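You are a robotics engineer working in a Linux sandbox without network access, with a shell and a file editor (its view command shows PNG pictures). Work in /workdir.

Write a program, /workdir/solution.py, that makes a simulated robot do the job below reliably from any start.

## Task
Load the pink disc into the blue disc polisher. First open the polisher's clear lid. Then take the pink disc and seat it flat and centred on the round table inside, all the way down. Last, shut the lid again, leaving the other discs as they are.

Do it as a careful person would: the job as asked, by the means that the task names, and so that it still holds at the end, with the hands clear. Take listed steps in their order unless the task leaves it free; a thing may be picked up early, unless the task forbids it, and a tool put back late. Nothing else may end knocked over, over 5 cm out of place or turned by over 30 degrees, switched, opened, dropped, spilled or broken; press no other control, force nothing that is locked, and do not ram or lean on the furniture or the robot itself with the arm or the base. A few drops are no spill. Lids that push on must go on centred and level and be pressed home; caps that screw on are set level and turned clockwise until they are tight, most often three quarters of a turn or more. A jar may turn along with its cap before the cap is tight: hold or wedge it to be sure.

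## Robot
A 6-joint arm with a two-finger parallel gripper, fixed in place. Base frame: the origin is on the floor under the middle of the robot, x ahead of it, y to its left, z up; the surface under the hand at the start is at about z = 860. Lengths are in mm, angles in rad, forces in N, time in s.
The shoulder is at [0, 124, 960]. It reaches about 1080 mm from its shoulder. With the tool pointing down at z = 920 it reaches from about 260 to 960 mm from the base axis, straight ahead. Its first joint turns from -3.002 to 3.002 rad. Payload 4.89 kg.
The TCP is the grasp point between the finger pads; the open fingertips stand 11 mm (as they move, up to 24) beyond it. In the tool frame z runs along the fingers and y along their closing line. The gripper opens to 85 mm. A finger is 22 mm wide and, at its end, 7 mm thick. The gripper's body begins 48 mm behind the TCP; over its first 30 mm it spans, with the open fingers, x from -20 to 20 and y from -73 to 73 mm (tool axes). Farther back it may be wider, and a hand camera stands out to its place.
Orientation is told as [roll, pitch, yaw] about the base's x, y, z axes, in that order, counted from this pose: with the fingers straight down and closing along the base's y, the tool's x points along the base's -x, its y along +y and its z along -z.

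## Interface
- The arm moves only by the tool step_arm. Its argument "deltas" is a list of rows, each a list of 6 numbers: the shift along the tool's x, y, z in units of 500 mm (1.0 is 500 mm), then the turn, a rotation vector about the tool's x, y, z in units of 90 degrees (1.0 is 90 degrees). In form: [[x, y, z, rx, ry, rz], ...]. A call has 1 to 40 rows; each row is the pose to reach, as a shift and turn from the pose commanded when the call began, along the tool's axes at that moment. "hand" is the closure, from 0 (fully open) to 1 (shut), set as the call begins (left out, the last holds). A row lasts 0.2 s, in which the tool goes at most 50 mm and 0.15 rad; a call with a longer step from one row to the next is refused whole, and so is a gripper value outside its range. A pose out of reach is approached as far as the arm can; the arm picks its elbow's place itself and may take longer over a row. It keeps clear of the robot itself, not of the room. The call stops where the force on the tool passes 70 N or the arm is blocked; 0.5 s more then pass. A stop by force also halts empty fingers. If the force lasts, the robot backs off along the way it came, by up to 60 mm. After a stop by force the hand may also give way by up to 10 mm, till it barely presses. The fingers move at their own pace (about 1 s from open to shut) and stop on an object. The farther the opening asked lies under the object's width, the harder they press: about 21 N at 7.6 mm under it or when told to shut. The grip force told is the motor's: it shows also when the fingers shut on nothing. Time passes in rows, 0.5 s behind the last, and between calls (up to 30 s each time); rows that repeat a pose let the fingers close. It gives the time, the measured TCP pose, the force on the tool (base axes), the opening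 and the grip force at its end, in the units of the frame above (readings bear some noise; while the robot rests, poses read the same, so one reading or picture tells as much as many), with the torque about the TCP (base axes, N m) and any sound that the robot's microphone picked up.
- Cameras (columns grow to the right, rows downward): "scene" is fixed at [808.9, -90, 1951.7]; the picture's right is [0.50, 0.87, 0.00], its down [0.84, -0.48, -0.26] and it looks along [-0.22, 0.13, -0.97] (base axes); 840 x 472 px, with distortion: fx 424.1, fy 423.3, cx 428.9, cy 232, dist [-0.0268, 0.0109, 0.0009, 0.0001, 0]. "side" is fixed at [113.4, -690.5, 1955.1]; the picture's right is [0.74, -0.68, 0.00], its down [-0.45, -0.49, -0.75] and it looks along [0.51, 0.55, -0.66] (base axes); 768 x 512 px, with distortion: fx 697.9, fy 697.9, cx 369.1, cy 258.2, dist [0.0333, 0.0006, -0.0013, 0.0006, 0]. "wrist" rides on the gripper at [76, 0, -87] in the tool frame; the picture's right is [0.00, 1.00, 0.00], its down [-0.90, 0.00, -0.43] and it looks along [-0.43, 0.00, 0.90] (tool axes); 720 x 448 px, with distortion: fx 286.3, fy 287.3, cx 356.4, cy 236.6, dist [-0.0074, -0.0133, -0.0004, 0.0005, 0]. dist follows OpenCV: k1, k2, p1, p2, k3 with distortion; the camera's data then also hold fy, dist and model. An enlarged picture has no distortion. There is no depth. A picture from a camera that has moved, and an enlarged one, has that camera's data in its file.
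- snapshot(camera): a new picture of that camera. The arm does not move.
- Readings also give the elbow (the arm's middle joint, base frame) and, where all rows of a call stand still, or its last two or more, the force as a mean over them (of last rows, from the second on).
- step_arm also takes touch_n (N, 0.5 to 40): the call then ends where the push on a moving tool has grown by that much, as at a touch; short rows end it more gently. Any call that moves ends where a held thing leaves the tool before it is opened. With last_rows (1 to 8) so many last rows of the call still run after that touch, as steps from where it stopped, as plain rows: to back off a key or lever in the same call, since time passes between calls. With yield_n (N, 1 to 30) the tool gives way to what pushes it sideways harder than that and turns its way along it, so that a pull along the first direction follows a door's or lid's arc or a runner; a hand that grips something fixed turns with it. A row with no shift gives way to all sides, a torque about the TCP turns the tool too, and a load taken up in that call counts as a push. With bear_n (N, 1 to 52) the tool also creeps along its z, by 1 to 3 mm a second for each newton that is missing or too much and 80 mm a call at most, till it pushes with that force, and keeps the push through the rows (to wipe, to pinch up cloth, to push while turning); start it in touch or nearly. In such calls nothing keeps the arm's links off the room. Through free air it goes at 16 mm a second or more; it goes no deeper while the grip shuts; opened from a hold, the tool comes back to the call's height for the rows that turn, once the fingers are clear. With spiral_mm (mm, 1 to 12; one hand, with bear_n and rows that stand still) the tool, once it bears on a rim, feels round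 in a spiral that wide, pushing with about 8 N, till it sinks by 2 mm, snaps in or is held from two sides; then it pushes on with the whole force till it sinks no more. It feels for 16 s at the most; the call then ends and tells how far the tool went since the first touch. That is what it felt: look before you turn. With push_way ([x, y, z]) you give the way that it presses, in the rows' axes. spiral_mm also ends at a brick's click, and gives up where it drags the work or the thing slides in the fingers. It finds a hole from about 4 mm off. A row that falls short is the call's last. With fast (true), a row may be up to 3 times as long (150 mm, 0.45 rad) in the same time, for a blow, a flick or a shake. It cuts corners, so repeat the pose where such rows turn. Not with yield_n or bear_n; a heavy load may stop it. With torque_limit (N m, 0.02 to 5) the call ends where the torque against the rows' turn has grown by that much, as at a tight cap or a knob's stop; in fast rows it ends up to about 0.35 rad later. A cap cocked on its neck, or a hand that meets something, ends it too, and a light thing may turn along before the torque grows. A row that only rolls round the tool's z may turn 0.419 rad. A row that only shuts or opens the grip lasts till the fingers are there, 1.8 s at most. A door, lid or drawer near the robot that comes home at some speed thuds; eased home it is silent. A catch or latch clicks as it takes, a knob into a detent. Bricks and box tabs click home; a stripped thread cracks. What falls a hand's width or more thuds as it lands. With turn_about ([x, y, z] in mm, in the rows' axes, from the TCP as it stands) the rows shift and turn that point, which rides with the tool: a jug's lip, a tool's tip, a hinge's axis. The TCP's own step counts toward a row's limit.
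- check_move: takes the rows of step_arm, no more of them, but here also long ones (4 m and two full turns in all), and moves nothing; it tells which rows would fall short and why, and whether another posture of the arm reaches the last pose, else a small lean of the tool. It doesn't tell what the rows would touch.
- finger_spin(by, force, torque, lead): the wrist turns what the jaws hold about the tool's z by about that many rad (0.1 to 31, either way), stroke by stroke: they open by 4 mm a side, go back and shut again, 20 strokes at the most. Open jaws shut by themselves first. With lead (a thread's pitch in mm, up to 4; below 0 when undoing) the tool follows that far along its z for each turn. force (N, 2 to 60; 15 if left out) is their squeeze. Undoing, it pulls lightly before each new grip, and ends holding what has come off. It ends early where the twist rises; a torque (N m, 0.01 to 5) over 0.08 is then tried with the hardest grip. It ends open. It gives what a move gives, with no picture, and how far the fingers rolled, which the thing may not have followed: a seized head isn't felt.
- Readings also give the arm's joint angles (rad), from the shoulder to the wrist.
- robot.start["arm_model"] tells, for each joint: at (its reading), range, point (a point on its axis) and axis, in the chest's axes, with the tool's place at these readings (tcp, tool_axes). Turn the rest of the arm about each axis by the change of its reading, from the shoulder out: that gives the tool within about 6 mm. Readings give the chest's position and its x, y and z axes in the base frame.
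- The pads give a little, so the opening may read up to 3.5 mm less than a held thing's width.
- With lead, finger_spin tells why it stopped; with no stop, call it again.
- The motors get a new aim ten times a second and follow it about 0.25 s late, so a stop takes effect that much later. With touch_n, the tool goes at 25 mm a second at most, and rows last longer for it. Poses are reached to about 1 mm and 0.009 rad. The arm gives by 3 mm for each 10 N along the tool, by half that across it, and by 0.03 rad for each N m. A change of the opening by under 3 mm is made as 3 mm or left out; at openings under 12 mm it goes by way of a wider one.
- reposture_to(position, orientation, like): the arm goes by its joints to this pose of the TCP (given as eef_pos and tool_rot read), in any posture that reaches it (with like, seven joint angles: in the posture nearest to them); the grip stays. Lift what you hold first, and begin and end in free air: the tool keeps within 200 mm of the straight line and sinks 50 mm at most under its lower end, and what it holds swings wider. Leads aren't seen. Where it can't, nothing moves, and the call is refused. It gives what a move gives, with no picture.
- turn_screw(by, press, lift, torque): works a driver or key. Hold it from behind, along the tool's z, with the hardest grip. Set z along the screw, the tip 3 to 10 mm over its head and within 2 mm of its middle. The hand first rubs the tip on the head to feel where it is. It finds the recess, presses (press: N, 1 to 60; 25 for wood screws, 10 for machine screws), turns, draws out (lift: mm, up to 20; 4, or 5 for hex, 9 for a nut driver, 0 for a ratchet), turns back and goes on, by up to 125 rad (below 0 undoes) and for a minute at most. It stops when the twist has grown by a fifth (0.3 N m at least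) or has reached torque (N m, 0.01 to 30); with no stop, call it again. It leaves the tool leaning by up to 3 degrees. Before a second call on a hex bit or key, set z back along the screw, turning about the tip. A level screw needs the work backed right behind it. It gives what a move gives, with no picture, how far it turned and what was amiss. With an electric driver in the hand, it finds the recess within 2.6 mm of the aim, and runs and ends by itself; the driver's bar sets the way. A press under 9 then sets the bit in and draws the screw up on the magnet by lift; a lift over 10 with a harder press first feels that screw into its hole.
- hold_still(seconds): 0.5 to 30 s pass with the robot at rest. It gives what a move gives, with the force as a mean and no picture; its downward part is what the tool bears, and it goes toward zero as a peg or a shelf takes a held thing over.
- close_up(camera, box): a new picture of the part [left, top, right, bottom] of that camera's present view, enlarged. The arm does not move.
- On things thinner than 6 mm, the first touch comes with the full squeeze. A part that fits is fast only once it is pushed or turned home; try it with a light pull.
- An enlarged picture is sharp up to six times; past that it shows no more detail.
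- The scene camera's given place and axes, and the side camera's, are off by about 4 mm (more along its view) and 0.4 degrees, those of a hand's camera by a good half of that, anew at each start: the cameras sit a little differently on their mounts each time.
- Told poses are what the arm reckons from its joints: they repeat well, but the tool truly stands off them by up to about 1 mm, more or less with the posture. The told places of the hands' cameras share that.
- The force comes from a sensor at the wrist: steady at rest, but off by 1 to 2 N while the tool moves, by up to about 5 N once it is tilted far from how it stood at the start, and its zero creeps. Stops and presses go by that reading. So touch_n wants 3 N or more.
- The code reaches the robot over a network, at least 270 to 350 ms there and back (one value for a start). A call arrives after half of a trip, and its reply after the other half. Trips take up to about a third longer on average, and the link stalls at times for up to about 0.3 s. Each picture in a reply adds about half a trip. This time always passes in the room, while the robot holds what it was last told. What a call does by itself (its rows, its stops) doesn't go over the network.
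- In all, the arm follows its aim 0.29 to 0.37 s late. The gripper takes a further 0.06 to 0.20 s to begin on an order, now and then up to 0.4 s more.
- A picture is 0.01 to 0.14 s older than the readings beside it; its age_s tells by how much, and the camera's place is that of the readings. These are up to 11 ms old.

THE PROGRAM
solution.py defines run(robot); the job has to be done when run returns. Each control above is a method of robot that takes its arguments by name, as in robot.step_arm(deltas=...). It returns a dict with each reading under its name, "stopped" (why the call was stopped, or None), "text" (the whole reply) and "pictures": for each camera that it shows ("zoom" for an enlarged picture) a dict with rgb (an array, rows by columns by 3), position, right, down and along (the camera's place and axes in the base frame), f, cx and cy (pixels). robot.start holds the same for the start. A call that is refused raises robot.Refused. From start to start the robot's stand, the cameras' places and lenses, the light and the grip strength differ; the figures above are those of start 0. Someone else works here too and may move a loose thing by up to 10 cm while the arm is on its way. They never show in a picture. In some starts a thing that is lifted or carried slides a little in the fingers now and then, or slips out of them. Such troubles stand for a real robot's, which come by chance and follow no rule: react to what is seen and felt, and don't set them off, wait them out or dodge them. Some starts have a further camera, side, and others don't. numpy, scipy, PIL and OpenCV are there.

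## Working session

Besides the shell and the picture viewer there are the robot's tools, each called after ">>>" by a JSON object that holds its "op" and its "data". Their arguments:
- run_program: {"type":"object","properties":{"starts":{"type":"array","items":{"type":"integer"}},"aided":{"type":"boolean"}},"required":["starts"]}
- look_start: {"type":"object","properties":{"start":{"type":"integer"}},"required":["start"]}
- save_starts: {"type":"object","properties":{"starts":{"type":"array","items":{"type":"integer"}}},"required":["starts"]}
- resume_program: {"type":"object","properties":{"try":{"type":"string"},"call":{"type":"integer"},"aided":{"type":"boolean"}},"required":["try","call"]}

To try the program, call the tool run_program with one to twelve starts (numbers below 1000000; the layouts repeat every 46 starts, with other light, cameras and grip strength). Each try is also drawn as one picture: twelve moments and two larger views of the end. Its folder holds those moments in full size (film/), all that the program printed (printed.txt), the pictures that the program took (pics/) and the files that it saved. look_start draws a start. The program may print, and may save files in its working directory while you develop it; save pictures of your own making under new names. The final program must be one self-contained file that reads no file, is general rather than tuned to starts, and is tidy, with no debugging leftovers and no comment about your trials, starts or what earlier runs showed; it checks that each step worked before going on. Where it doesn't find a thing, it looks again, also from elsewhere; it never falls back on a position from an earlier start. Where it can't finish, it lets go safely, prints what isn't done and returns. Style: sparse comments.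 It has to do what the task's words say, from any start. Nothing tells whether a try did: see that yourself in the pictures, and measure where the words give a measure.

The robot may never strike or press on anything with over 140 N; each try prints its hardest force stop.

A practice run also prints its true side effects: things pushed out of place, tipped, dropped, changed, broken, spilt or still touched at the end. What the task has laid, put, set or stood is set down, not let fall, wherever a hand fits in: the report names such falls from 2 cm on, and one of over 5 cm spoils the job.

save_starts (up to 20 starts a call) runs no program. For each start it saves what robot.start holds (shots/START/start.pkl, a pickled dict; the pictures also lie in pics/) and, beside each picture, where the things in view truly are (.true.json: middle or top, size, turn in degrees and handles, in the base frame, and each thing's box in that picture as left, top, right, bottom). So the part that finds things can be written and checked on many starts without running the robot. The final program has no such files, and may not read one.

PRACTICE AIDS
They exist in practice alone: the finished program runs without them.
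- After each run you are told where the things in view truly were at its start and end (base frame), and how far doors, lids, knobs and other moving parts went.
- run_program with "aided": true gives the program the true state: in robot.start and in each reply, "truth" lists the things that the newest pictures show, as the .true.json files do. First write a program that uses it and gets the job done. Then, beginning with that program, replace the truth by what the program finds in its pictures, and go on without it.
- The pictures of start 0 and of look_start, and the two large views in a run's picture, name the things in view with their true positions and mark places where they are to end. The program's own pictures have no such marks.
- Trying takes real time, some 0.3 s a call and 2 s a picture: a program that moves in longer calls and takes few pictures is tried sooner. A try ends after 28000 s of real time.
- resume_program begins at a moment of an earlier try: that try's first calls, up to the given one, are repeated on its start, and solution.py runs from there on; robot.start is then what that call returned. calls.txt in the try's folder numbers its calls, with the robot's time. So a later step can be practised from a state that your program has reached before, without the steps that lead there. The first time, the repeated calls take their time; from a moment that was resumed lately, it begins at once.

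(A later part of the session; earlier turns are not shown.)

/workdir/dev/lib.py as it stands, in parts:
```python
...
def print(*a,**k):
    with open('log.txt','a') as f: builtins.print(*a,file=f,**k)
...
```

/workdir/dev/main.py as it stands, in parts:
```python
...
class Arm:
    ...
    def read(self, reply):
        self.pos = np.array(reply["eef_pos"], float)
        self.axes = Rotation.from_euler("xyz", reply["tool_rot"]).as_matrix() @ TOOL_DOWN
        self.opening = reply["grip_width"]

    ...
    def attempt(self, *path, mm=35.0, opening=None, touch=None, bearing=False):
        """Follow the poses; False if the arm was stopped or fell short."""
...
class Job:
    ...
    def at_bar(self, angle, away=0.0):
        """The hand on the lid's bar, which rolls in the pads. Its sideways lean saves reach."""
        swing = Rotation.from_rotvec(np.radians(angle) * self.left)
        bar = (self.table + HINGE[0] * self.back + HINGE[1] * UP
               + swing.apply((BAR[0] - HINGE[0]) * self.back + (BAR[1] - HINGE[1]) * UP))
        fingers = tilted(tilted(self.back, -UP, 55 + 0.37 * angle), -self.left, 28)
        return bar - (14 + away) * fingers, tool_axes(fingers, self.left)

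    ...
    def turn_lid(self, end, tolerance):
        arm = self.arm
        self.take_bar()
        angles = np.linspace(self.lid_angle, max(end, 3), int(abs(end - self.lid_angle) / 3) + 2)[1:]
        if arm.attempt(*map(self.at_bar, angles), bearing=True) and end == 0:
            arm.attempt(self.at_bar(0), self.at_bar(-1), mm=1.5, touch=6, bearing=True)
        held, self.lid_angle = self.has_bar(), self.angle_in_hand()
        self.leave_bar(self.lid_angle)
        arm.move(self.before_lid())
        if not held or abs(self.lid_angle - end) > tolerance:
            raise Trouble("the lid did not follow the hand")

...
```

>>> {"op": "run_program", "data": {"starts": [3027,3025], "aided": true}}

```text
start 3027: the program ran to its end; ended at 170 s after 81 calls; force stops 0; side effects: none; picture: runs/037_start3027/film.png
truly, at the start (base frame, mm): disc polisher lid middle [712.0, 118.0, 940.0], turned to -0.0 degrees (shut 0.0, open 100.0); disc middle [797.0, -193.0, 926.0], turned -45.0 degrees; disc polisher well top [714.0, 120.0, 917.0], turned -45.0 degrees; disc copier copy key middle [414.0, 273.0, 1037.0], slid to -0.0 (shut 0.0, open 3.0); disc copier verify key middle [471.0, 216.0, 1037.0], slid to -0.0 (shut 0.0, open 3.0); disc copier upper tray middle [481.0, 283.0, 968.0], slid to 0.0 (shut 0.0, open 150.0); disc copier middle [530.0, 332.0, 980.0], turned -45.0 degrees; slide scanner scan key middle [235.0, 450.0, 974.0], slid to -0.0 (shut 0.0, open 3.0); disc copier lower tray middle [481.0, 283.0, 898.0], slid to 0.0 (shut 0.0, open 150.0); slide scanner middle [276.0, 460.0, 915.0], turned -45.0 degrees; slide scanner film switch middle [239.0, 383.0, 894.0], turned to -0.0 degrees (shut 0.0, open 40.0)
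truly, at the end (base frame, mm): disc polisher lid middle [712.0, 118.0, 940.0], turned to -0.0 degrees (shut 0.0, open 100.0); disc middle [715.0, 119.0, 918.0], turned -178.0 degrees; disc polisher well top [714.0, 120.0, 917.0], turned -45.0 degrees; disc polisher repair key middle [603.0, 79.0, 939.0], slid to -0.0 (shut 0.0, open 3.0); disc polisher clean key middle [673.0, 9.0, 939.0], slid to -0.0 (shut 0.0, open 3.0); disc copier verify key middle [471.0, 216.0, 1037.0], slid to -0.0 (shut 0.0, open 3.0); disc polisher middle [700.0, 106.0, 897.0], turned -45.0 degrees; disc polisher table middle [714.0, 120.0, 914.0], turned to -0.4 degrees (shut 0.0, open 360.0); disc copier copy key middle [414.0, 273.0, 1037.0], slid to -0.0 (shut 0.0, open 3.0); disc copier upper tray middle [481.0, 283.0, 968.0], slid to 0.0 (shut 0.0, open 150.0); disc middle [766.0, -225.0, 926.0], turned -45.0 degrees; disc middle [734.0, -257.0, 926.0], turned -45.0 degrees; disc copier middle [530.0, 332.0, 980.0], turned -45.0 degrees; disc copier lower tray middle [481.0, 283.0, 898.0], slid to 0.0 (shut 0.0, open 150.0); disc middle [829.0, -161.0, 926.0], turned -45.0 degrees; disc middle [861.0, -129.0, 926.0], turned -45.0 degrees
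truly, parts that move: disc polisher lid turns from 0 (shut) to 100 (open) degrees: -0 at the start, -0 to 96.8 on the way, -0 at the end; disc copier copy key slides from 0 (shut) to 3 (open) mm: -0 at the start, -0 to -0 on the way, -0 at the end; disc copier verify key slides from 0 (shut) to 3 (open) mm: -0 at the start, -0 to -0 on the way, -0 at the end; disc copier upper tray slides from 0 (shut) to 150 (open) mm: 0 at the start, 0 to 0 on the way, 0 at the end; slide scanner scan key slides from 0 (shut) to 3 (open) mm: -0 at the start, -0 to -0 on the way, -0 at the end; disc copier lower tray slides from 0 (shut) to 150 (open) mm: 0 at the start, 0 to 0 on the way, 0 at the end; slide scanner film switch turns from 0 (shut) to 40 (open) degrees: -0 at the start, -0 to -0 on the way, -0 at the end; disc polisher repair key slides from 0 (shut) to 3 (open) mm: -0 at the start, -0 to -0 on the way, -0 at the end

start 3025: the program ran to its end; ended at 135 s after 65 calls; force stops 0; side effects: none; picture: runs/037_start3025/film.png
truly, at the start (base frame, mm): disc polisher lid middle [747.0, 153.0, 940.0], turned to -0.0 degrees (shut 0.0, open 100.0); disc middle [832.0, -158.0, 926.0], turned -45.0 degrees; disc polisher well top [750.0, 156.0, 917.0], turned -45.0 degrees; disc copier copy key middle [450.0, 308.0, 1037.0], slid to -0.0 (shut 0.0, open 3.0); disc copier verify key middle [506.0, 252.0, 1037.0], slid to -0.0 (shut 0.0, open 3.0); disc copier upper tray middle [516.0, 318.0, 968.0], slid to 0.0 (shut 0.0, open 150.0); disc copier middle [566.0, 368.0, 980.0], turned -45.0 degrees
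truly, at the end (base frame, mm): disc polisher lid middle [747.0, 153.0, 940.0], turned to -0.0 degrees (shut 0.0, open 100.0); disc middle [748.0, 156.0, 918.0], turned 180.0 degrees; disc polisher well top [750.0, 156.0, 917.0], turned -45.0 degrees; disc polisher repair key middle [638.0, 115.0, 939.0], slid to -0.0 (shut 0.0, open 3.0); disc polisher clean key middle [709.0, 44.0, 939.0], slid to -0.0 (shut 0.0, open 3.0); disc copier verify key middle [506.0, 252.0, 1037.0], slid to -0.0 (shut 0.0, open 3.0); disc polisher middle [735.0, 141.0, 897.0], turned -45.0 degrees; disc polisher table middle [750.0, 156.0, 914.0], turned to 0.4 degrees (shut 0.0, open 360.0); disc copier copy key middle [450.0, 308.0, 1037.0], slid to -0.0 (shut 0.0, open 3.0); disc copier upper tray middle [516.0, 318.0, 968.0], slid to 0.0 (shut 0.0, open 150.0); disc middle [801.0, -189.0, 926.0], turned -45.0 degrees; disc middle [769.0, -221.0, 926.0], turned -45.0 degrees; disc copier middle [566.0, 368.0, 980.0], turned -45.0 degrees; disc copier lower tray middle [516.0, 318.0, 898.0], slid to 0.0 (shut 0.0, open 150.0); disc middle [864.0, -126.0, 926.0], turned -45.0 degrees; disc middle [896.0, -94.0, 926.0], turned -45.0 degrees
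truly, parts that move: disc polisher lid turns from 0 (shut) to 100 (open) degrees: -0 at the start, -0 to 97.2 on the way, -0 at the end; disc copier copy key slides from 0 (shut) to 3 (open) mm: -0 at the start, -0 to -0 on the way, -0 at the end; disc copier verify key slides from 0 (shut) to 3 (open) mm: -0 at the start, -0 to -0 on the way, -0 at the end; disc copier upper tray slides from 0 (shut) to 150 (open) mm: 0 at the start, 0 to 0 on the way, 0 at the end; disc polisher repair key slides from 0 (shut) to 3 (open) mm: -0 at the start, -0 to -0 on the way, -0 at the end; disc polisher clean key slides from 0 (shut) to 3 (open) mm: -0 at the start, -0 to -0 on the way, -0 at the end; disc copier lower tray slides from 0 (shut) to 150 (open) mm: 0 at the start, 0 to 0 on the way, 0 at the end; disc polisher table turns from 0 (shut) to 360 (open) degrees: -0 at the start, -0 to 0.4 on the way, 0.4 at the end
```

```bash
cd /workdir/runs; tail -15 037_start3027/log.txt; echo; tail -15 037_start3025/log.txt; echo; grep -h -A3 "turn_lid" 03[01]_*/log.txt | grep -v ">>" | head -0; for d in 030_* 031_*; do [ -f $d/log.txt ] && tail -6 $d/log.txt | grep "turn_lid\|leave" | head -2 | cut -c1-150; done | head -40
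```

```text
70 look_inside 142.3 [ 714.2  119.8 1134. ] f [-0.1  0.3 -0.4] w 32.1 q6 -0.023  
71 look_inside truth [([715.0, 119.0, 918.0], 0, -178.0)] [96.4]
   >> fit_lying [715.6 119.1 919. ] 
72 take_bar 146.3 [ 783.7  227.7 1127.6] f [-0.8  0.4 -0.3] w 20.7 q6 0.988  
73 take_bar 147.5 [ 784.7  225.6 1123.2] f [-0.1  0.2  0.5] w 20.7 q6 0.984  
74 take_bar 150.1 [ 797.8  212.  1088.2] f [-1.   1.5  1.9] w 20.7 q6 0.96  
75 take_bar 152.6 [ 797.6  211.9 1088.4] f [-0.5  1.5  1.9] w 8.1 q6 0.969  
   >> take_bar None 
76 turn_lid 157.6 [ 699.  113. 1062.] f [1.1 3.2 0.1] w 8.1 q6 0.859  
77 turn_lid 161.4 [661.6  76.  983.4] f [2.6 3.  2.4] w 8.1 q6 0.841  
78 turn_lid 164.0 [660.1  74.4 974.7] f [3.7 0.9 5. ] w 8.1 q6 0.846  
79 leave_bar 166.0 [660.1  74.5 974.7] f [0.  0.1 2.1] w 20.7 q6 0.848  
80 leave_bar 168.1 [ 628.4   73.2 1008.9] f [-0.4  0.6  1.7] w 20.7 q6 0.826  
81 turn_lid 170.1 [ 537.2  -18.6 1119.8] f [-0.1 -0.1  2.1] w 20.7 q6 0.548  
   >> turn_lid None 0

54 look_inside 109.5 [ 749.   156.2 1133.8] f [-0.2  0.1  0.4] w 31.9 q6 0.028  
55 look_inside truth [([748.0, 156.0, 918.0], 0, 180.0)] [96.2]
   >> fit_lying [746.2 155.4 919. ] 
56 take_bar 113.2 [ 818.1  263.3 1127.9] f [-0.9  0.2  1.5] w 20.7 q6 1.03  
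57 take_bar 114.3 [ 819.9  261.5 1123.5] f [-0.6  0.5  1.7] w 20.7 q6 1.026  
58 take_bar 116.8 [ 833.2  248.6 1088.3] f [-0.1  1.   2.1] w 20.7 q6 0.995  
59 take_bar 118.3 [ 833.1  248.7 1088.4] f [0.2 1.4 2.2] w 8.1 q6 1.009  
   >> take_bar None 
60 turn_lid 123.2 [ 733.1  148.7 1062.4] f [ 1.1 -0.3  0.6] w 8.1 q6 0.916  
61 turn_lid 126.7 [695.7 112.  983.5] f [3.8 1.1 0.9] w 8.1 q6 0.909  
62 turn_lid 129.2 [694.3 110.5 974.7] f [4.3 2.5 3.5] w 8.1 q6 0.915  ['heard: thud']
63 leave_bar 131.1 [694.3 110.5 974.7] f [0.5 0.4 0.6] w 21.3 q6 0.916  
64 leave_bar 133.0 [ 662.8  109.3 1008.6] f [0.6 0.6 0.3] w 21.3 q6 0.899  
65 turn_lid 134.9 [ 570.9   17.5 1120.2] f [ 0.2  0.6 -0.1] w 21.3 q6 0.675  
   >> turn_lid None 0

66 turn_lid 136.1 [692.5  44.4 982.1] f [-5.3  6.9  0.3] w 8.0 q6 0.785  
67 turn_lid 138.9 [691.4  43.3 974.9] f [-3.3  2.8  0.8] w 8.0 q6 0.796 stopped in row 8: the force on the tool changed by as much as was aske 
70 turn_lid 146.7 [729.3  75.4 984.1] f [-3.7 -0.1  1.5] w 8.0 q6 0.85  
71 turn_lid 149.2 [727.7  73.8 975.7] f [-4.2  2.1  5. ] w 8.0 q6 0.857  
88 turn_lid 169.0 [661.4  73.4 983.9] f [10.5 -0.8 -3. ] w 8.0 q6 0.852  
89 turn_lid 171.7 [659.8  72.1 976. ] f [ 8.8 -0.4  1.5] w 8.0 q6 0.857  
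```

```bash
cd /workdir; cat > solution.py <<'E'
def run(robot):
    print(robot.start["text"][:700])
    r = robot.snapshot(camera="wrist")
    print([(t["name"], t.get("now")) for t in r.get("truth", []) if "lid" in t["name"]])
E
```

```text
(no output)
```

>>> {"op": "resume_program", "data": {"try": "036_start3027", "call": 107, "aided": true}}

```text
start 3027: the program ran to its end; ended at 213 s after 1 calls; force stops 0; side effects: polisher lid is still touched; picture: runs/038_start3027/film.png
truly, at the start (base frame, mm): disc polisher lid middle [712.0, 118.0, 940.0], turned to -0.0 degrees (shut 0.0, open 100.0); disc middle [797.0, -193.0, 926.0], turned -45.0 degrees; disc polisher well top [714.0, 120.0, 917.0], turned -45.0 degrees; disc copier copy key middle [414.0, 273.0, 1037.0], slid to -0.0 (shut 0.0, open 3.0); disc copier verify key middle [471.0, 216.0, 1037.0], slid to -0.0 (shut 0.0, open 3.0); disc copier upper tray middle [481.0, 283.0, 968.0], slid to 0.0 (shut 0.0, open 150.0); disc copier middle [530.0, 332.0, 980.0], turned -45.0 degrees; slide scanner scan key middle [235.0, 450.0, 974.0], slid to -0.0 (shut 0.0, open 3.0); disc copier lower tray middle [481.0, 283.0, 898.0], slid to 0.0 (shut 0.0, open 150.0); slide scanner middle [276.0, 460.0, 915.0], turned -45.0 degrees; slide scanner film switch middle [239.0, 383.0, 894.0], turned to -0.0 degrees (shut 0.0, open 40.0)
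truly, at the end (base frame, mm): disc polisher lid middle [712.0, 118.0, 941.0], turned to 0.6 degrees (shut 0.0, open 100.0); disc middle [714.0, 120.0, 918.0], turned 179.0 degrees; disc polisher well top [714.0, 121.0, 917.0], turned -45.0 degrees; disc polisher repair key middle [603.0, 79.0, 939.0], slid to -0.0 (shut 0.0, open 3.0); disc polisher clean key middle [674.0, 9.0, 939.0], slid to -0.0 (shut 0.0, open 3.0); disc polisher middle [700.0, 106.0, 897.0], turned -45.0 degrees; disc copier verify key middle [471.0, 216.0, 1037.0], slid to -0.0 (shut 0.0, open 3.0); disc polisher cord middle [865.0, 202.0, 876.0]; disc copier upper tray middle [481.0, 283.0, 968.0], slid to 0.0 (shut 0.0, open 150.0); disc copier lower tray middle [481.0, 283.0, 898.0], slid to 0.0 (shut 0.0, open 150.0); disc polisher plug middle [914.0, 221.0, 955.0], turned -45.0 degrees; disc middle [862.0, -128.0, 926.0], turned -44.0 degrees; disc copier middle [530.0, 332.0, 980.0], turned -45.0 degrees; disc middle [831.0, -159.0, 926.0], turned -44.0 degrees; disc stand middle [801.0, -189.0, 880.0], turned -44.0 degrees; disc copier copy key middle [414.0, 273.0, 1037.0], slid to -0.0 (shut 0.0, open 3.0)
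truly, parts that move: disc polisher lid turns from 0 (shut) to 100 (open) degrees: -0 at the start, -0 to 97.2 on the way, 0.6 at the end; disc copier copy key slides from 0 (shut) to 3 (open) mm: -0 at the start, -0 to -0 on the way, -0 at the end; disc copier verify key slides from 0 (shut) to 3 (open) mm: -0 at the start, -0 to -0 on the way, -0 at the end; disc copier upper tray slides from 0 (shut) to 150 (open) mm: 0 at the start, 0 to 0 on the way, 0 at the end; slide scanner scan key slides from 0 (shut) to 3 (open) mm: -0 at the start, -0 to -0 on the way, -0 at the end; disc copier lower tray slides from 0 (shut) to 150 (open) mm: 0 at the start, 0 to 0 on the way, 0 at the end; slide scanner film switch turns from 0 (shut) to 40 (open) degrees: -0 at the start, -0 to -0 on the way, -0 at the end; disc polisher repair key slides from 0 (shut) to 3 (open) mm: -0 at the start, -0 to -0 on the way, -0 at the end
t: 212.6
eef_pos: [660.2, 74.2, 976.7]
tool_rot: [0.675, -0.389, -1.082]
force: [4.4, 5.7, 2.2]
ft_torque: [0.26, 0.4, -0.13]
grip_width: 8.1
grip_force: 34.7
joint angles: [-0.159, 0.199, 0.0, 2.218, 3.171, 1.429, 0.841]
elbow: [143.9, -6.0, 1377.2]
joints allow a turn about the tool's z of: [2.094, -3.84]
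chest position: [0.1, 0.1, 959.9]
chest axes: [[1.0, 0.0, -0.0001], [0.0, 1.0, -0.0001], [0.0001, 0.0001, 1.0]]
[('disc polisher lid', 0.6)]
```

```bash
cd /workdir/dev; python3 - <<'E'
s=open('main.py').read()
a="arm.attempt(self.at_bar(0), self.at_bar(-1), mm=1.5, touch=6, bearing=True)"
assert a in s
s=s.replace(a,"arm.attempt(self.at_bar(0), self.at_bar(-3), mm=0.8, touch=6, bearing=True)")
open('main.py','w').write(s)
E
cat main.py hook.py > ../solution.py
```

```text
(no output)
```

>>> {"op": "run_program", "data": {"starts": [3027,3025,3026,14,9,20], "aided": true}}

```text
start 3027: the program ran to its end; ended at 143 s after 65 calls; force stops 0; side effects: none; picture: runs/039_start3027/film.png
truly, at the start (base frame, mm): disc polisher lid middle [712.0, 118.0, 940.0], turned to -0.0 degrees (shut 0.0, open 100.0); disc middle [797.0, -193.0, 926.0], turned -45.0 degrees; disc polisher well top [714.0, 120.0, 917.0], turned -45.0 degrees; disc copier copy key middle [414.0, 273.0, 1037.0], slid to -0.0 (shut 0.0, open 3.0); disc copier verify key middle [471.0, 216.0, 1037.0], slid to -0.0 (shut 0.0, open 3.0); disc copier upper tray middle [481.0, 283.0, 968.0], slid to 0.0 (shut 0.0, open 150.0); disc copier middle [530.0, 332.0, 980.0], turned -45.0 degrees; slide scanner scan key middle [235.0, 450.0, 974.0], slid to -0.0 (shut 0.0, open 3.0); disc copier lower tray middle [481.0, 283.0, 898.0], slid to 0.0 (shut 0.0, open 150.0); slide scanner middle [276.0, 460.0, 915.0], turned -45.0 degrees; slide scanner film switch middle [239.0, 383.0, 894.0], turned to -0.0 degrees (shut 0.0, open 40.0)
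truly, at the end (base frame, mm): disc polisher lid middle [712.0, 118.0, 940.0], turned to -0.0 degrees (shut 0.0, open 100.0); disc middle [714.0, 120.0, 918.0], turned 180.0 degrees; disc polisher well top [714.0, 120.0, 917.0], turned -45.0 degrees; disc polisher repair key middle [603.0, 79.0, 939.0], slid to -0.0 (shut 0.0, open 3.0); disc polisher clean key middle [673.0, 9.0, 939.0], slid to -0.0 (shut 0.0, open 3.0); disc copier verify key middle [471.0, 216.0, 1037.0], slid to -0.0 (shut 0.0, open 3.0); disc polisher middle [700.0, 106.0, 897.0], turned -45.0 degrees; disc polisher table middle [714.0, 120.0, 914.0], turned to -0.7 degrees (shut 0.0, open 360.0); disc copier copy key middle [414.0, 273.0, 1037.0], slid to -0.0 (shut 0.0, open 3.0); disc copier upper tray middle [481.0, 283.0, 968.0], slid to 0.0 (shut 0.0, open 150.0); disc middle [765.0, -225.0, 926.0], turned -45.0 degrees; disc middle [734.0, -256.0, 926.0], turned -45.0 degrees; disc copier middle [530.0, 332.0, 980.0], turned -45.0 degrees; disc copier lower tray middle [481.0, 283.0, 898.0], slid to 0.0 (shut 0.0, open 150.0); disc middle [829.0, -161.0, 926.0], turned -45.0 degrees; disc middle [861.0, -129.0, 926.0], turned -45.0 degrees
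truly, parts that move: disc polisher lid turns from 0 (shut) to 100 (open) degrees: -0 at the start, -0 to 97.3 on the way, -0 at the end; disc copier copy key slides from 0 (shut) to 3 (open) mm: -0 at the start, -0 to -0 on the way, -0 at the end; disc copier verify key slides from 0 (shut) to 3 (open) mm: -0 at the start, -0 to -0 on the way, -0 at the end; disc copier upper tray slides from 0 (shut) to 150 (open) mm: 0 at the start, 0 to 0 on the way, 0 at the end; slide scanner scan key slides from 0 (shut) to 3 (open) mm: -0 at the start, -0 to -0 on the way, -0 at the end; disc copier lower tray slides from 0 (shut) to 150 (open) mm: 0 at the start, 0 to 0 on the way, 0 at the end; slide scanner film switch turns from 0 (shut) to 40 (open) degrees: -0 at the start, -0 to -0 on the way, -0 at the end; disc polisher repair key slides from 0 (shut) to 3 (open) mm: -0 at the start, -0 to -0 on the way, -0 at the end

start 3025: the program ran to its end; ended at 133 s after 65 calls; force stops 0; side effects: none; picture: runs/039_start3025/film.png
truly, at the start (base frame, mm): disc polisher lid middle [747.0, 153.0, 940.0], turned to -0.0 degrees (shut 0.0, open 100.0); disc middle [832.0, -158.0, 926.0], turned -45.0 degrees; disc polisher well top [750.0, 156.0, 917.0], turned -45.0 degrees; disc copier copy key middle [450.0, 308.0, 1037.0], slid to -0.0 (shut 0.0, open 3.0); disc copier verify key middle [506.0, 252.0, 1037.0], slid to -0.0 (shut 0.0, open 3.0); disc copier upper tray middle [516.0, 318.0, 968.0], slid to 0.0 (shut 0.0, open 150.0); disc copier middle [566.0, 368.0, 980.0], turned -45.0 degrees
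truly, at the end (base frame, mm): disc polisher lid middle [747.0, 153.0, 940.0], turned to -0.0 degrees (shut 0.0, open 100.0); disc middle [749.0, 156.0, 918.0], turned -178.0 degrees; disc polisher well top [750.0, 156.0, 917.0], turned -45.0 degrees; disc polisher repair key middle [638.0, 115.0, 939.0], slid to -0.0 (shut 0.0, open 3.0); disc polisher clean key middle [709.0, 44.0, 939.0], slid to -0.0 (shut 0.0, open 3.0); disc copier verify key middle [506.0, 252.0, 1037.0], slid to -0.0 (shut 0.0, open 3.0); disc polisher middle [735.0, 141.0, 897.0], turned -45.0 degrees; disc polisher table middle [750.0, 156.0, 914.0], turned to -0.5 degrees (shut 0.0, open 360.0); disc copier copy key middle [450.0, 308.0, 1037.0], slid to -0.0 (shut 0.0, open 3.0); disc copier upper tray middle [516.0, 318.0, 968.0], slid to 0.0 (shut 0.0, open 150.0); disc middle [801.0, -189.0, 926.0], turned -45.0 degrees; disc middle [769.0, -221.0, 926.0], turned -45.0 degrees; disc copier middle [566.0, 368.0, 980.0], turned -45.0 degrees; disc copier lower tray middle [516.0, 318.0, 898.0], slid to 0.0 (shut 0.0, open 150.0); disc middle [864.0, -126.0, 926.0], turned -45.0 degrees; disc middle [896.0, -94.0, 926.0], turned -45.0 degrees
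truly, parts that move: disc polisher lid turns from 0 (shut) to 100 (open) degrees: -0 at the start, -0 to 97.1 on the way, -0 at the end; disc copier copy key slides from 0 (shut) to 3 (open) mm: -0 at the start, -0 to -0 on the way, -0 at the end; disc copier verify key slides from 0 (shut) to 3 (open) mm: -0 at the start, -0 to -0 on the way, -0 at the end; disc copier upper tray slides from 0 (shut) to 150 (open) mm: 0 at the start, 0 to 0 on the way, 0 at the end; disc polisher repair key slides from 0 (shut) to 3 (open) mm: -0 at the start, -0 to -0 on the way, -0 at the end; disc polisher clean key slides from 0 (shut) to 3 (open) mm: -0 at the start, -0 to -0 on the way, -0 at the end; disc copier lower tray slides from 0 (shut) to 150 (open) mm: 0 at the start, 0 to 0 on the way, 0 at the end; disc polisher table turns from 0 (shut) to 360 (open) degrees: -0 at the start, -0.5 to -0 on the way, -0.5 at the end

start 3026: the program ran to its end; ended at 134 s after 65 calls; force stops 0; side effects: none; picture: runs/039_start3026/film.png
truly, at the start (base frame, mm): disc polisher lid middle [782.0, 118.0, 940.0], turned to -0.0 degrees (shut 0.0, open 100.0); disc middle [868.0, -193.0, 926.0], turned -45.0 degrees; disc polisher well top [785.0, 120.0, 917.0], turned -45.0 degrees; disc copier verify key middle [542.0, 216.0, 1037.0], slid to -0.0 (shut 0.0, open 3.0); disc copier copy key middle [485.0, 273.0, 1037.0], slid to -0.0 (shut 0.0, open 3.0); disc copier upper tray middle [552.0, 283.0, 968.0], slid to 0.0 (shut 0.0, open 150.0); disc polisher repair key middle [673.0, 79.0, 939.0], slid to -0.0 (shut 0.0, open 3.0)
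truly, at the end (base frame, mm): disc polisher lid middle [782.0, 118.0, 940.0], turned to -0.0 degrees (shut 0.0, open 100.0); disc middle [785.0, 120.0, 918.0], turned -180.0 degrees; disc polisher well top [785.0, 120.0, 917.0], turned -45.0 degrees; disc polisher repair key middle [673.0, 79.0, 939.0], slid to -0.0 (shut 0.0, open 3.0); disc polisher clean key middle [744.0, 9.0, 939.0], slid to -0.0 (shut 0.0, open 3.0); disc copier verify key middle [542.0, 216.0, 1037.0], slid to -0.0 (shut 0.0, open 3.0); disc polisher middle [771.0, 106.0, 897.0], turned -45.0 degrees; disc polisher table middle [785.0, 120.0, 914.0], turned to -0.9 degrees (shut 0.0, open 360.0); disc copier copy key middle [485.0, 273.0, 1037.0], slid to -0.0 (shut 0.0, open 3.0); disc copier upper tray middle [552.0, 283.0, 968.0], slid to 0.0 (shut 0.0, open 150.0); disc middle [836.0, -225.0, 926.0], turned -45.0 degrees; disc middle [804.0, -256.0, 926.0], turned -45.0 degrees; disc copier middle [601.0, 332.0, 980.0], turned -45.0 degrees; disc copier lower tray middle [552.0, 283.0, 898.0], slid to 0.0 (shut 0.0, open 150.0); disc middle [900.0, -161.0, 926.0], turned -45.0 degrees; disc middle [931.0, -129.0, 926.0], turned -45.0 degrees
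truly, parts that move: disc polisher lid turns from 0 (shut) to 100 (open) degrees: -0 at the start, -0 to 96.8 on the way, -0 at the end; disc copier verify key slides from 0 (shut) to 3 (open) mm: -0 at the start, -0 to -0 on the way, -0 at the end; disc copier copy key slides from 0 (shut) to 3 (open) mm: -0 at the start, -0 to -0 on the way, -0 at the end; disc copier upper tray slides from 0 (shut) to 150 (open) mm: 0 at the start, 0 to 0 on the way, 0 at the end; disc polisher repair key slides from 0 (shut) to 3 (open) mm: -0 at the start, -0 to -0 on the way, -0 at the end; disc polisher clean key slides from 0 (shut) to 3 (open) mm: -0 at the start, -0 to -0 on the way, -0 at the end; disc copier lower tray slides from 0 (shut) to 150 (open) mm: 0 at the start, 0 to 0 on the way, 0 at the end; disc polisher table turns from 0 (shut) to 360 (open) degrees: 0 at the start, -1 to 0 on the way, -0.9 at the end

start 14: the program ran to its end; ended at 143 s after 65 calls; force stops 0; side effects: none; picture: runs/039_start14/film.png
truly, at the start (base frame, mm): disc polisher lid middle [747.0, 153.0, 940.0], turned to -0.0 degrees (shut 0.0, open 100.0); disc middle [832.0, -157.0, 926.0], turned -45.0 degrees; disc polisher well top [750.0, 156.0, 917.0], turned -45.0 degrees
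truly, at the end (base frame, mm): disc polisher lid middle [747.0, 153.0, 940.0], turned to -0.0 degrees (shut 0.0, open 100.0); disc middle [750.0, 156.0, 918.0], turned -180.0 degrees; disc polisher well top [749.0, 156.0, 917.0], turned -45.0 degrees; disc polisher repair key middle [638.0, 115.0, 939.0], slid to -0.0 (shut 0.0, open 3.0); disc polisher clean key middle [709.0, 44.0, 939.0], slid to -0.0 (shut 0.0, open 3.0); disc copier verify key middle [506.0, 252.0, 1037.0], slid to -0.0 (shut 0.0, open 3.0); disc polisher middle [735.0, 142.0, 897.0], turned -45.0 degrees; disc polisher table middle [749.0, 156.0, 914.0], turned to -0.7 degrees (shut 0.0, open 360.0); disc copier copy key middle [450.0, 308.0, 1037.0], slid to -0.0 (shut 0.0, open 3.0); disc copier upper tray middle [516.0, 318.0, 968.0], slid to 0.0 (shut 0.0, open 150.0); disc middle [801.0, -189.0, 926.0], turned -45.0 degrees; disc middle [769.0, -221.0, 926.0], turned -45.0 degrees; disc copier middle [566.0, 368.0, 980.0], turned -45.0 degrees; disc middle [864.0, -126.0, 926.0], turned -45.0 degrees; disc copier lower tray middle [516.0, 318.0, 898.0], slid to 0.0 (shut 0.0, open 150.0); disc middle [896.0, -94.0, 926.0], turned -45.0 degrees
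truly, parts that move: disc polisher lid turns from 0 (shut) to 100 (open) degrees: -0 at the start, -0 to 97.3 on the way, -0 at the end; disc polisher repair key slides from 0 (shut) to 3 (open) mm: -0 at the start, -0 to -0 on the way, -0 at the end; disc copier verify key slides from 0 (shut) to 3 (open) mm: -0 at the start, -0 to -0 on the way, -0 at the end; disc polisher clean key slides from 0 (shut) to 3 (open) mm: -0 at the start, -0 to -0 on the way, -0 at the end; disc copier upper tray slides from 0 (shut) to 150 (open) mm: 0 at the start, 0 to 0 on the way, 0 at the end; disc copier copy key slides from 0 (shut) to 3 (open) mm: -0 at the start, -0 to -0 on the way, -0 at the end; disc copier lower tray slides from 0 (shut) to 150 (open) mm: 0 at the start, 0 to 0 on the way, 0 at the end; disc polisher table turns from 0 (shut) to 360 (open) degrees: 0 at the start, -0.8 to 0 on the way, -0.7 at the end

start 9: the program ran to its end; ended at 196 s after 89 calls; force stops 0; side effects: none; picture: runs/039_start9/film.png
truly, at the start (base frame, mm): disc polisher lid middle [747.0, 153.0, 940.0], turned to -0.0 degrees (shut 0.0, open 100.0); disc middle [832.0, -157.0, 926.0], turned -45.0 degrees; disc polisher well top [750.0, 156.0, 917.0], turned -45.0 degrees; disc copier copy key middle [450.0, 308.0, 1037.0], slid to -0.0 (shut 0.0, open 3.0); disc copier verify key middle [506.0, 252.0, 1037.0], slid to -0.0 (shut 0.0, open 3.0); disc copier upper tray middle [516.0, 318.0, 968.0], slid to 0.0 (shut 0.0, open 150.0); slide scanner scan key middle [271.0, 486.0, 974.0], slid to -0.0 (shut 0.0, open 3.0); disc copier middle [566.0, 368.0, 980.0], turned -45.0 degrees; slide scanner film switch middle [274.0, 418.0, 894.0],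 turned to -0.0 degrees (shut 0.0, open 40.0); disc copier lower tray middle [516.0, 318.0, 898.0], slid to 0.0 (shut 0.0, open 150.0)
truly, at the end (base frame, mm): disc polisher lid middle [747.0, 153.0, 940.0], turned to -0.0 degrees (shut 0.0, open 100.0); disc middle [751.0, 155.0, 918.0], turned -179.0 degrees; disc polisher well top [749.0, 156.0, 917.0], turned -45.0 degrees; disc polisher repair key middle [638.0, 115.0, 939.0], slid to -0.0 (shut 0.0, open 3.0); disc polisher clean key middle [709.0, 44.0, 939.0], slid to -0.0 (shut 0.0, open 3.0); disc copier verify key middle [506.0, 252.0, 1037.0], slid to -0.0 (shut 0.0, open 3.0); disc polisher middle [735.0, 142.0, 897.0], turned -45.0 degrees; disc polisher table middle [749.0, 156.0, 914.0], turned to -0.2 degrees (shut 0.0, open 360.0); disc copier copy key middle [450.0, 308.0, 1037.0], slid to -0.0 (shut 0.0, open 3.0); disc copier upper tray middle [516.0, 318.0, 968.0], slid to 0.0 (shut 0.0, open 150.0); disc middle [801.0, -189.0, 926.0], turned -45.0 degrees; disc middle [769.0, -221.0, 926.0], turned -45.0 degrees; disc middle [864.0, -126.0, 926.0], turned -45.0 degrees; disc copier middle [566.0, 368.0, 980.0], turned -45.0 degrees; disc copier lower tray middle [516.0, 318.0, 898.0], slid to 0.0 (shut 0.0, open 150.0); disc middle [896.0, -94.0, 926.0], turned -45.0 degrees
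truly, parts that move: disc polisher lid turns from 0 (shut) to 100 (open) degrees: -0 at the start, -0 to 97 on the way, -0 at the end; disc copier copy key slides from 0 (shut) to 3 (open) mm: -0 at the start, -0 to -0 on the way, -0 at the end; disc copier verify key slides from 0 (shut) to 3 (open) mm: -0 at the start, -0 to -0 on the way, -0 at the end; disc copier upper tray slides from 0 (shut) to 150 (open) mm: 0 at the start, 0 to 0 on the way, 0 at the end; slide scanner scan key slides from 0 (shut) to 3 (open) mm: -0 at the start, -0 to -0 on the way, -0 at the end; slide scanner film switch turns from 0 (shut) to 40 (open) degrees: -0 at the start, -0 to -0 on the way, -0 at the end; disc copier lower tray slides from 0 (shut) to 150 (open) mm: 0 at the start, 0 to 0 on the way, 0 at the end; disc polisher repair key slides from 0 (shut) to 3 (open) mm: -0 at the start, -0 to -0 on the way, -0 at the end

start 20: the program ran to its end; ended at 155 s after 73 calls; force stops 0; side effects: none; picture: runs/039_start20/film.png
truly, at the start (base frame, mm): disc polisher lid middle [747.0, 82.0, 940.0], turned to -0.0 degrees (shut 0.0, open 100.0); disc middle [833.0, -228.0, 926.0], turned -45.0 degrees; disc polisher well top [750.0, 85.0, 917.0], turned -45.0 degrees; disc copier copy key middle [450.0, 238.0, 1037.0], slid to -0.0 (shut 0.0, open 3.0); disc copier verify key middle [506.0, 181.0, 1037.0], slid to -0.0 (shut 0.0, open 3.0); disc copier upper tray middle [516.0, 248.0, 968.0], slid to 0.0 (shut 0.0, open 150.0); slide scanner scan key middle [271.0, 415.0, 974.0], slid to -0.0 (shut 0.0, open 3.0); disc copier middle [566.0, 297.0, 980.0], turned -45.0 degrees; slide scanner middle [311.0, 424.0, 915.0], turned -45.0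 degrees; slide scanner film switch middle [274.0, 348.0, 894.0], turned to -0.0 degrees (shut 0.0, open 40.0); disc copier lower tray middle [516.0, 248.0, 898.0], slid to 0.0 (shut 0.0, open 150.0); photo slide middle [175.0, 359.0, 891.0], turned -45.0 degrees; photo slide middle [153.0, 337.0, 891.0], turned -45.0 degrees; photo slide middle [130.0, 314.0, 891.0], turned -45.0 degrees; reel recorder take-up reel middle [151.0, 608.0, 1130.0], turned to 0.0 degrees (shut 0.0, open 360.0); photo slide middle [108.0, 291.0, 891.0], turned -45.0 degrees
truly, at the end (base frame, mm): disc polisher lid middle [747.0, 82.0, 940.0], turned to -0.0 degrees (shut 0.0, open 100.0); disc middle [748.0, 86.0, 918.0], turned -179.0 degrees; disc polisher well top [750.0, 85.0, 917.0], turned -45.0 degrees; disc polisher repair key middle [638.0, 44.0, 939.0], slid to -0.0 (shut 0.0, open 3.0); disc polisher clean key middle [709.0, -27.0, 939.0], slid to -0.0 (shut 0.0, open 3.0); disc copier verify key middle [506.0, 181.0, 1037.0], slid to -0.0 (shut 0.0, open 3.0); disc polisher middle [735.0, 71.0, 897.0], turned -45.0 degrees; disc polisher table middle [750.0, 85.0, 914.0], turned to -0.7 degrees (shut 0.0, open 360.0); disc copier copy key middle [450.0, 238.0, 1037.0], slid to -0.0 (shut 0.0, open 3.0); disc copier upper tray middle [516.0, 248.0, 968.0], slid to 0.0 (shut 0.0, open 150.0); disc middle [801.0, -260.0, 926.0], turned -45.0 degrees; disc middle [769.0, -292.0, 926.0], turned -45.0 degrees; disc copier middle [566.0, 297.0, 980.0], turned -45.0 degrees; disc copier lower tray middle [516.0, 248.0, 898.0], slid to 0.0 (shut 0.0, open 150.0); disc middle [864.0, -196.0, 926.0], turned -45.0 degrees; disc middle [896.0, -164.0, 926.0], turned -45.0 degrees
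truly, parts that move: disc polisher lid turns from 0 (shut) to 100 (open) degrees: -0 at the start, -0 to 97.3 on the way, -0 at the end; disc copier copy key slides from 0 (shut) to 3 (open) mm: -0 at the start, -0 to -0 on the way, -0 at the end; disc copier verify key slides from 0 (shut) to 3 (open) mm: -0 at the start, -0 to -0 on the way, -0 at the end; disc copier upper tray slides from 0 (shut) to 150 (open) mm: 0 at the start, 0 to 0 on the way, 0 at the end; slide scanner scan key slides from 0 (shut) to 3 (open) mm: -0 at the start, -0 to -0 on the way, -0 at the end; slide scanner film switch turns from 0 (shut) to 40 (open) degrees: -0 at the start, -0 to -0 on the way, -0 at the end; disc copier lower tray slides from 0 (shut) to 150 (open) mm: 0 at the start, 0 to 0 on the way, 0 at the end; reel recorder take-up reel turns from 0 (shut) to 360 (open) degrees: 0 at the start, 0 to 0 on the way, 0 at the end
```

```bash
cd /workdir/runs; for d in 039_*; do echo $d; tail -6 $d/log.txt | head -3 | cut -c1-190; grep -h "Trouble\|heard" $d/log.txt | cut -c1-170; done
```

```text
039_start14
61 turn_lid 133.0 [696.9 110.1 983.8] f [ 5.3  4.9 -0.7] w 7.9 q6 0.902  
62 turn_lid 137.2 [695.2 108.9 974.6] f [ 4.3  3.3 -1. ] w 7.9 q6 0.913 stopped in row 17: the force on the tool changed by as much as was ask 
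63 leave_bar 138.8 [695.3 109.  974.6] f [ 4.3  2.7 -1.4] w 20.9 q6 0.909  
039_start20
69 turn_lid 145.3 [695.3  41.4 984.5] f [1.9 1.5 1. ] w 7.9 q6 0.794  
70 turn_lid 149.6 [693.9  39.7 975.4] f [2.  1.8 1.2] w 7.9 q6 0.801 stopped in row 17: the force on the tool changed by as much as was ask 
71 leave_bar 151.2 [693.9  39.7 975.4] f [1.7 1.1 0.1] w 21.1 q6 0.801  
039_start3025
61 turn_lid 123.5 [696.1 111.7 983.5] f [3.1 0.7 1.1] w 8.1 q6 0.908  
62 turn_lid 127.6 [694.6 110.1 974.6] f [0.7 0.4 1.6] w 8.1 q6 0.918 stopped in row 17: the force on the tool changed by as much as was ask 
63 leave_bar 129.1 [694.5 110.1 974.5] f [0.2 0.9 0.7] w 21.3 q6 0.908  
039_start3026
61 turn_lid 124.3 [732.2  75.8 983.7] f [ 4.3 -0.1  3.4] w 8.0 q6 0.86  
62 turn_lid 128.2 [730.8  74.1 975.1] f [2.4 1.8 3. ] w 8.0 q6 0.869 stopped in row 15: the force on the tool changed by as much as was ask 
63 leave_bar 129.7 [730.8  74.2 975. ] f [1.7 0.8 2. ] w 21.2 q6 0.866  
039_start3027
61 turn_lid 133.2 [661.5  76.  984.1] f [0.1 4.  3. ] w 8.1 q6 0.841  
62 turn_lid 137.5 [659.8  74.1 974.6] f [0.8 2.2 2.3] w 8.1 q6 0.852 stopped in row 17: the force on the tool changed by as much as was ask 
63 leave_bar 139.2 [660.2  73.5 974.3] f [0.4 0.7 2.6] w 20.7 q6 0.84  
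039_start9
85 turn_lid 185.9 [697.2 110.4 983.7] f [-1.1  2.5  1. ] w 7.9 q6 0.904  
86 turn_lid 190.1 [695.5 108.9 974.4] f [0.5 1.8 0.8] w 7.9 q6 0.915 stopped in row 17: the force on the tool changed by as much as was ask 
87 leave_bar 191.6 [696.1 107.8 974.4] f [-0.3 -1.   0.6] w 21.1 q6 0.902  
```

```bash
cd /workdir/dev; cp main.py main_v6.py; cp main.py ../solution.py; cmp main.py ../solution.py && wc -l ../solution.py; python3 -m pyflakes ../solution.py 2>&1 | head
```

```text
788 ../solution.py
python3.13: No module named pyflakes
```

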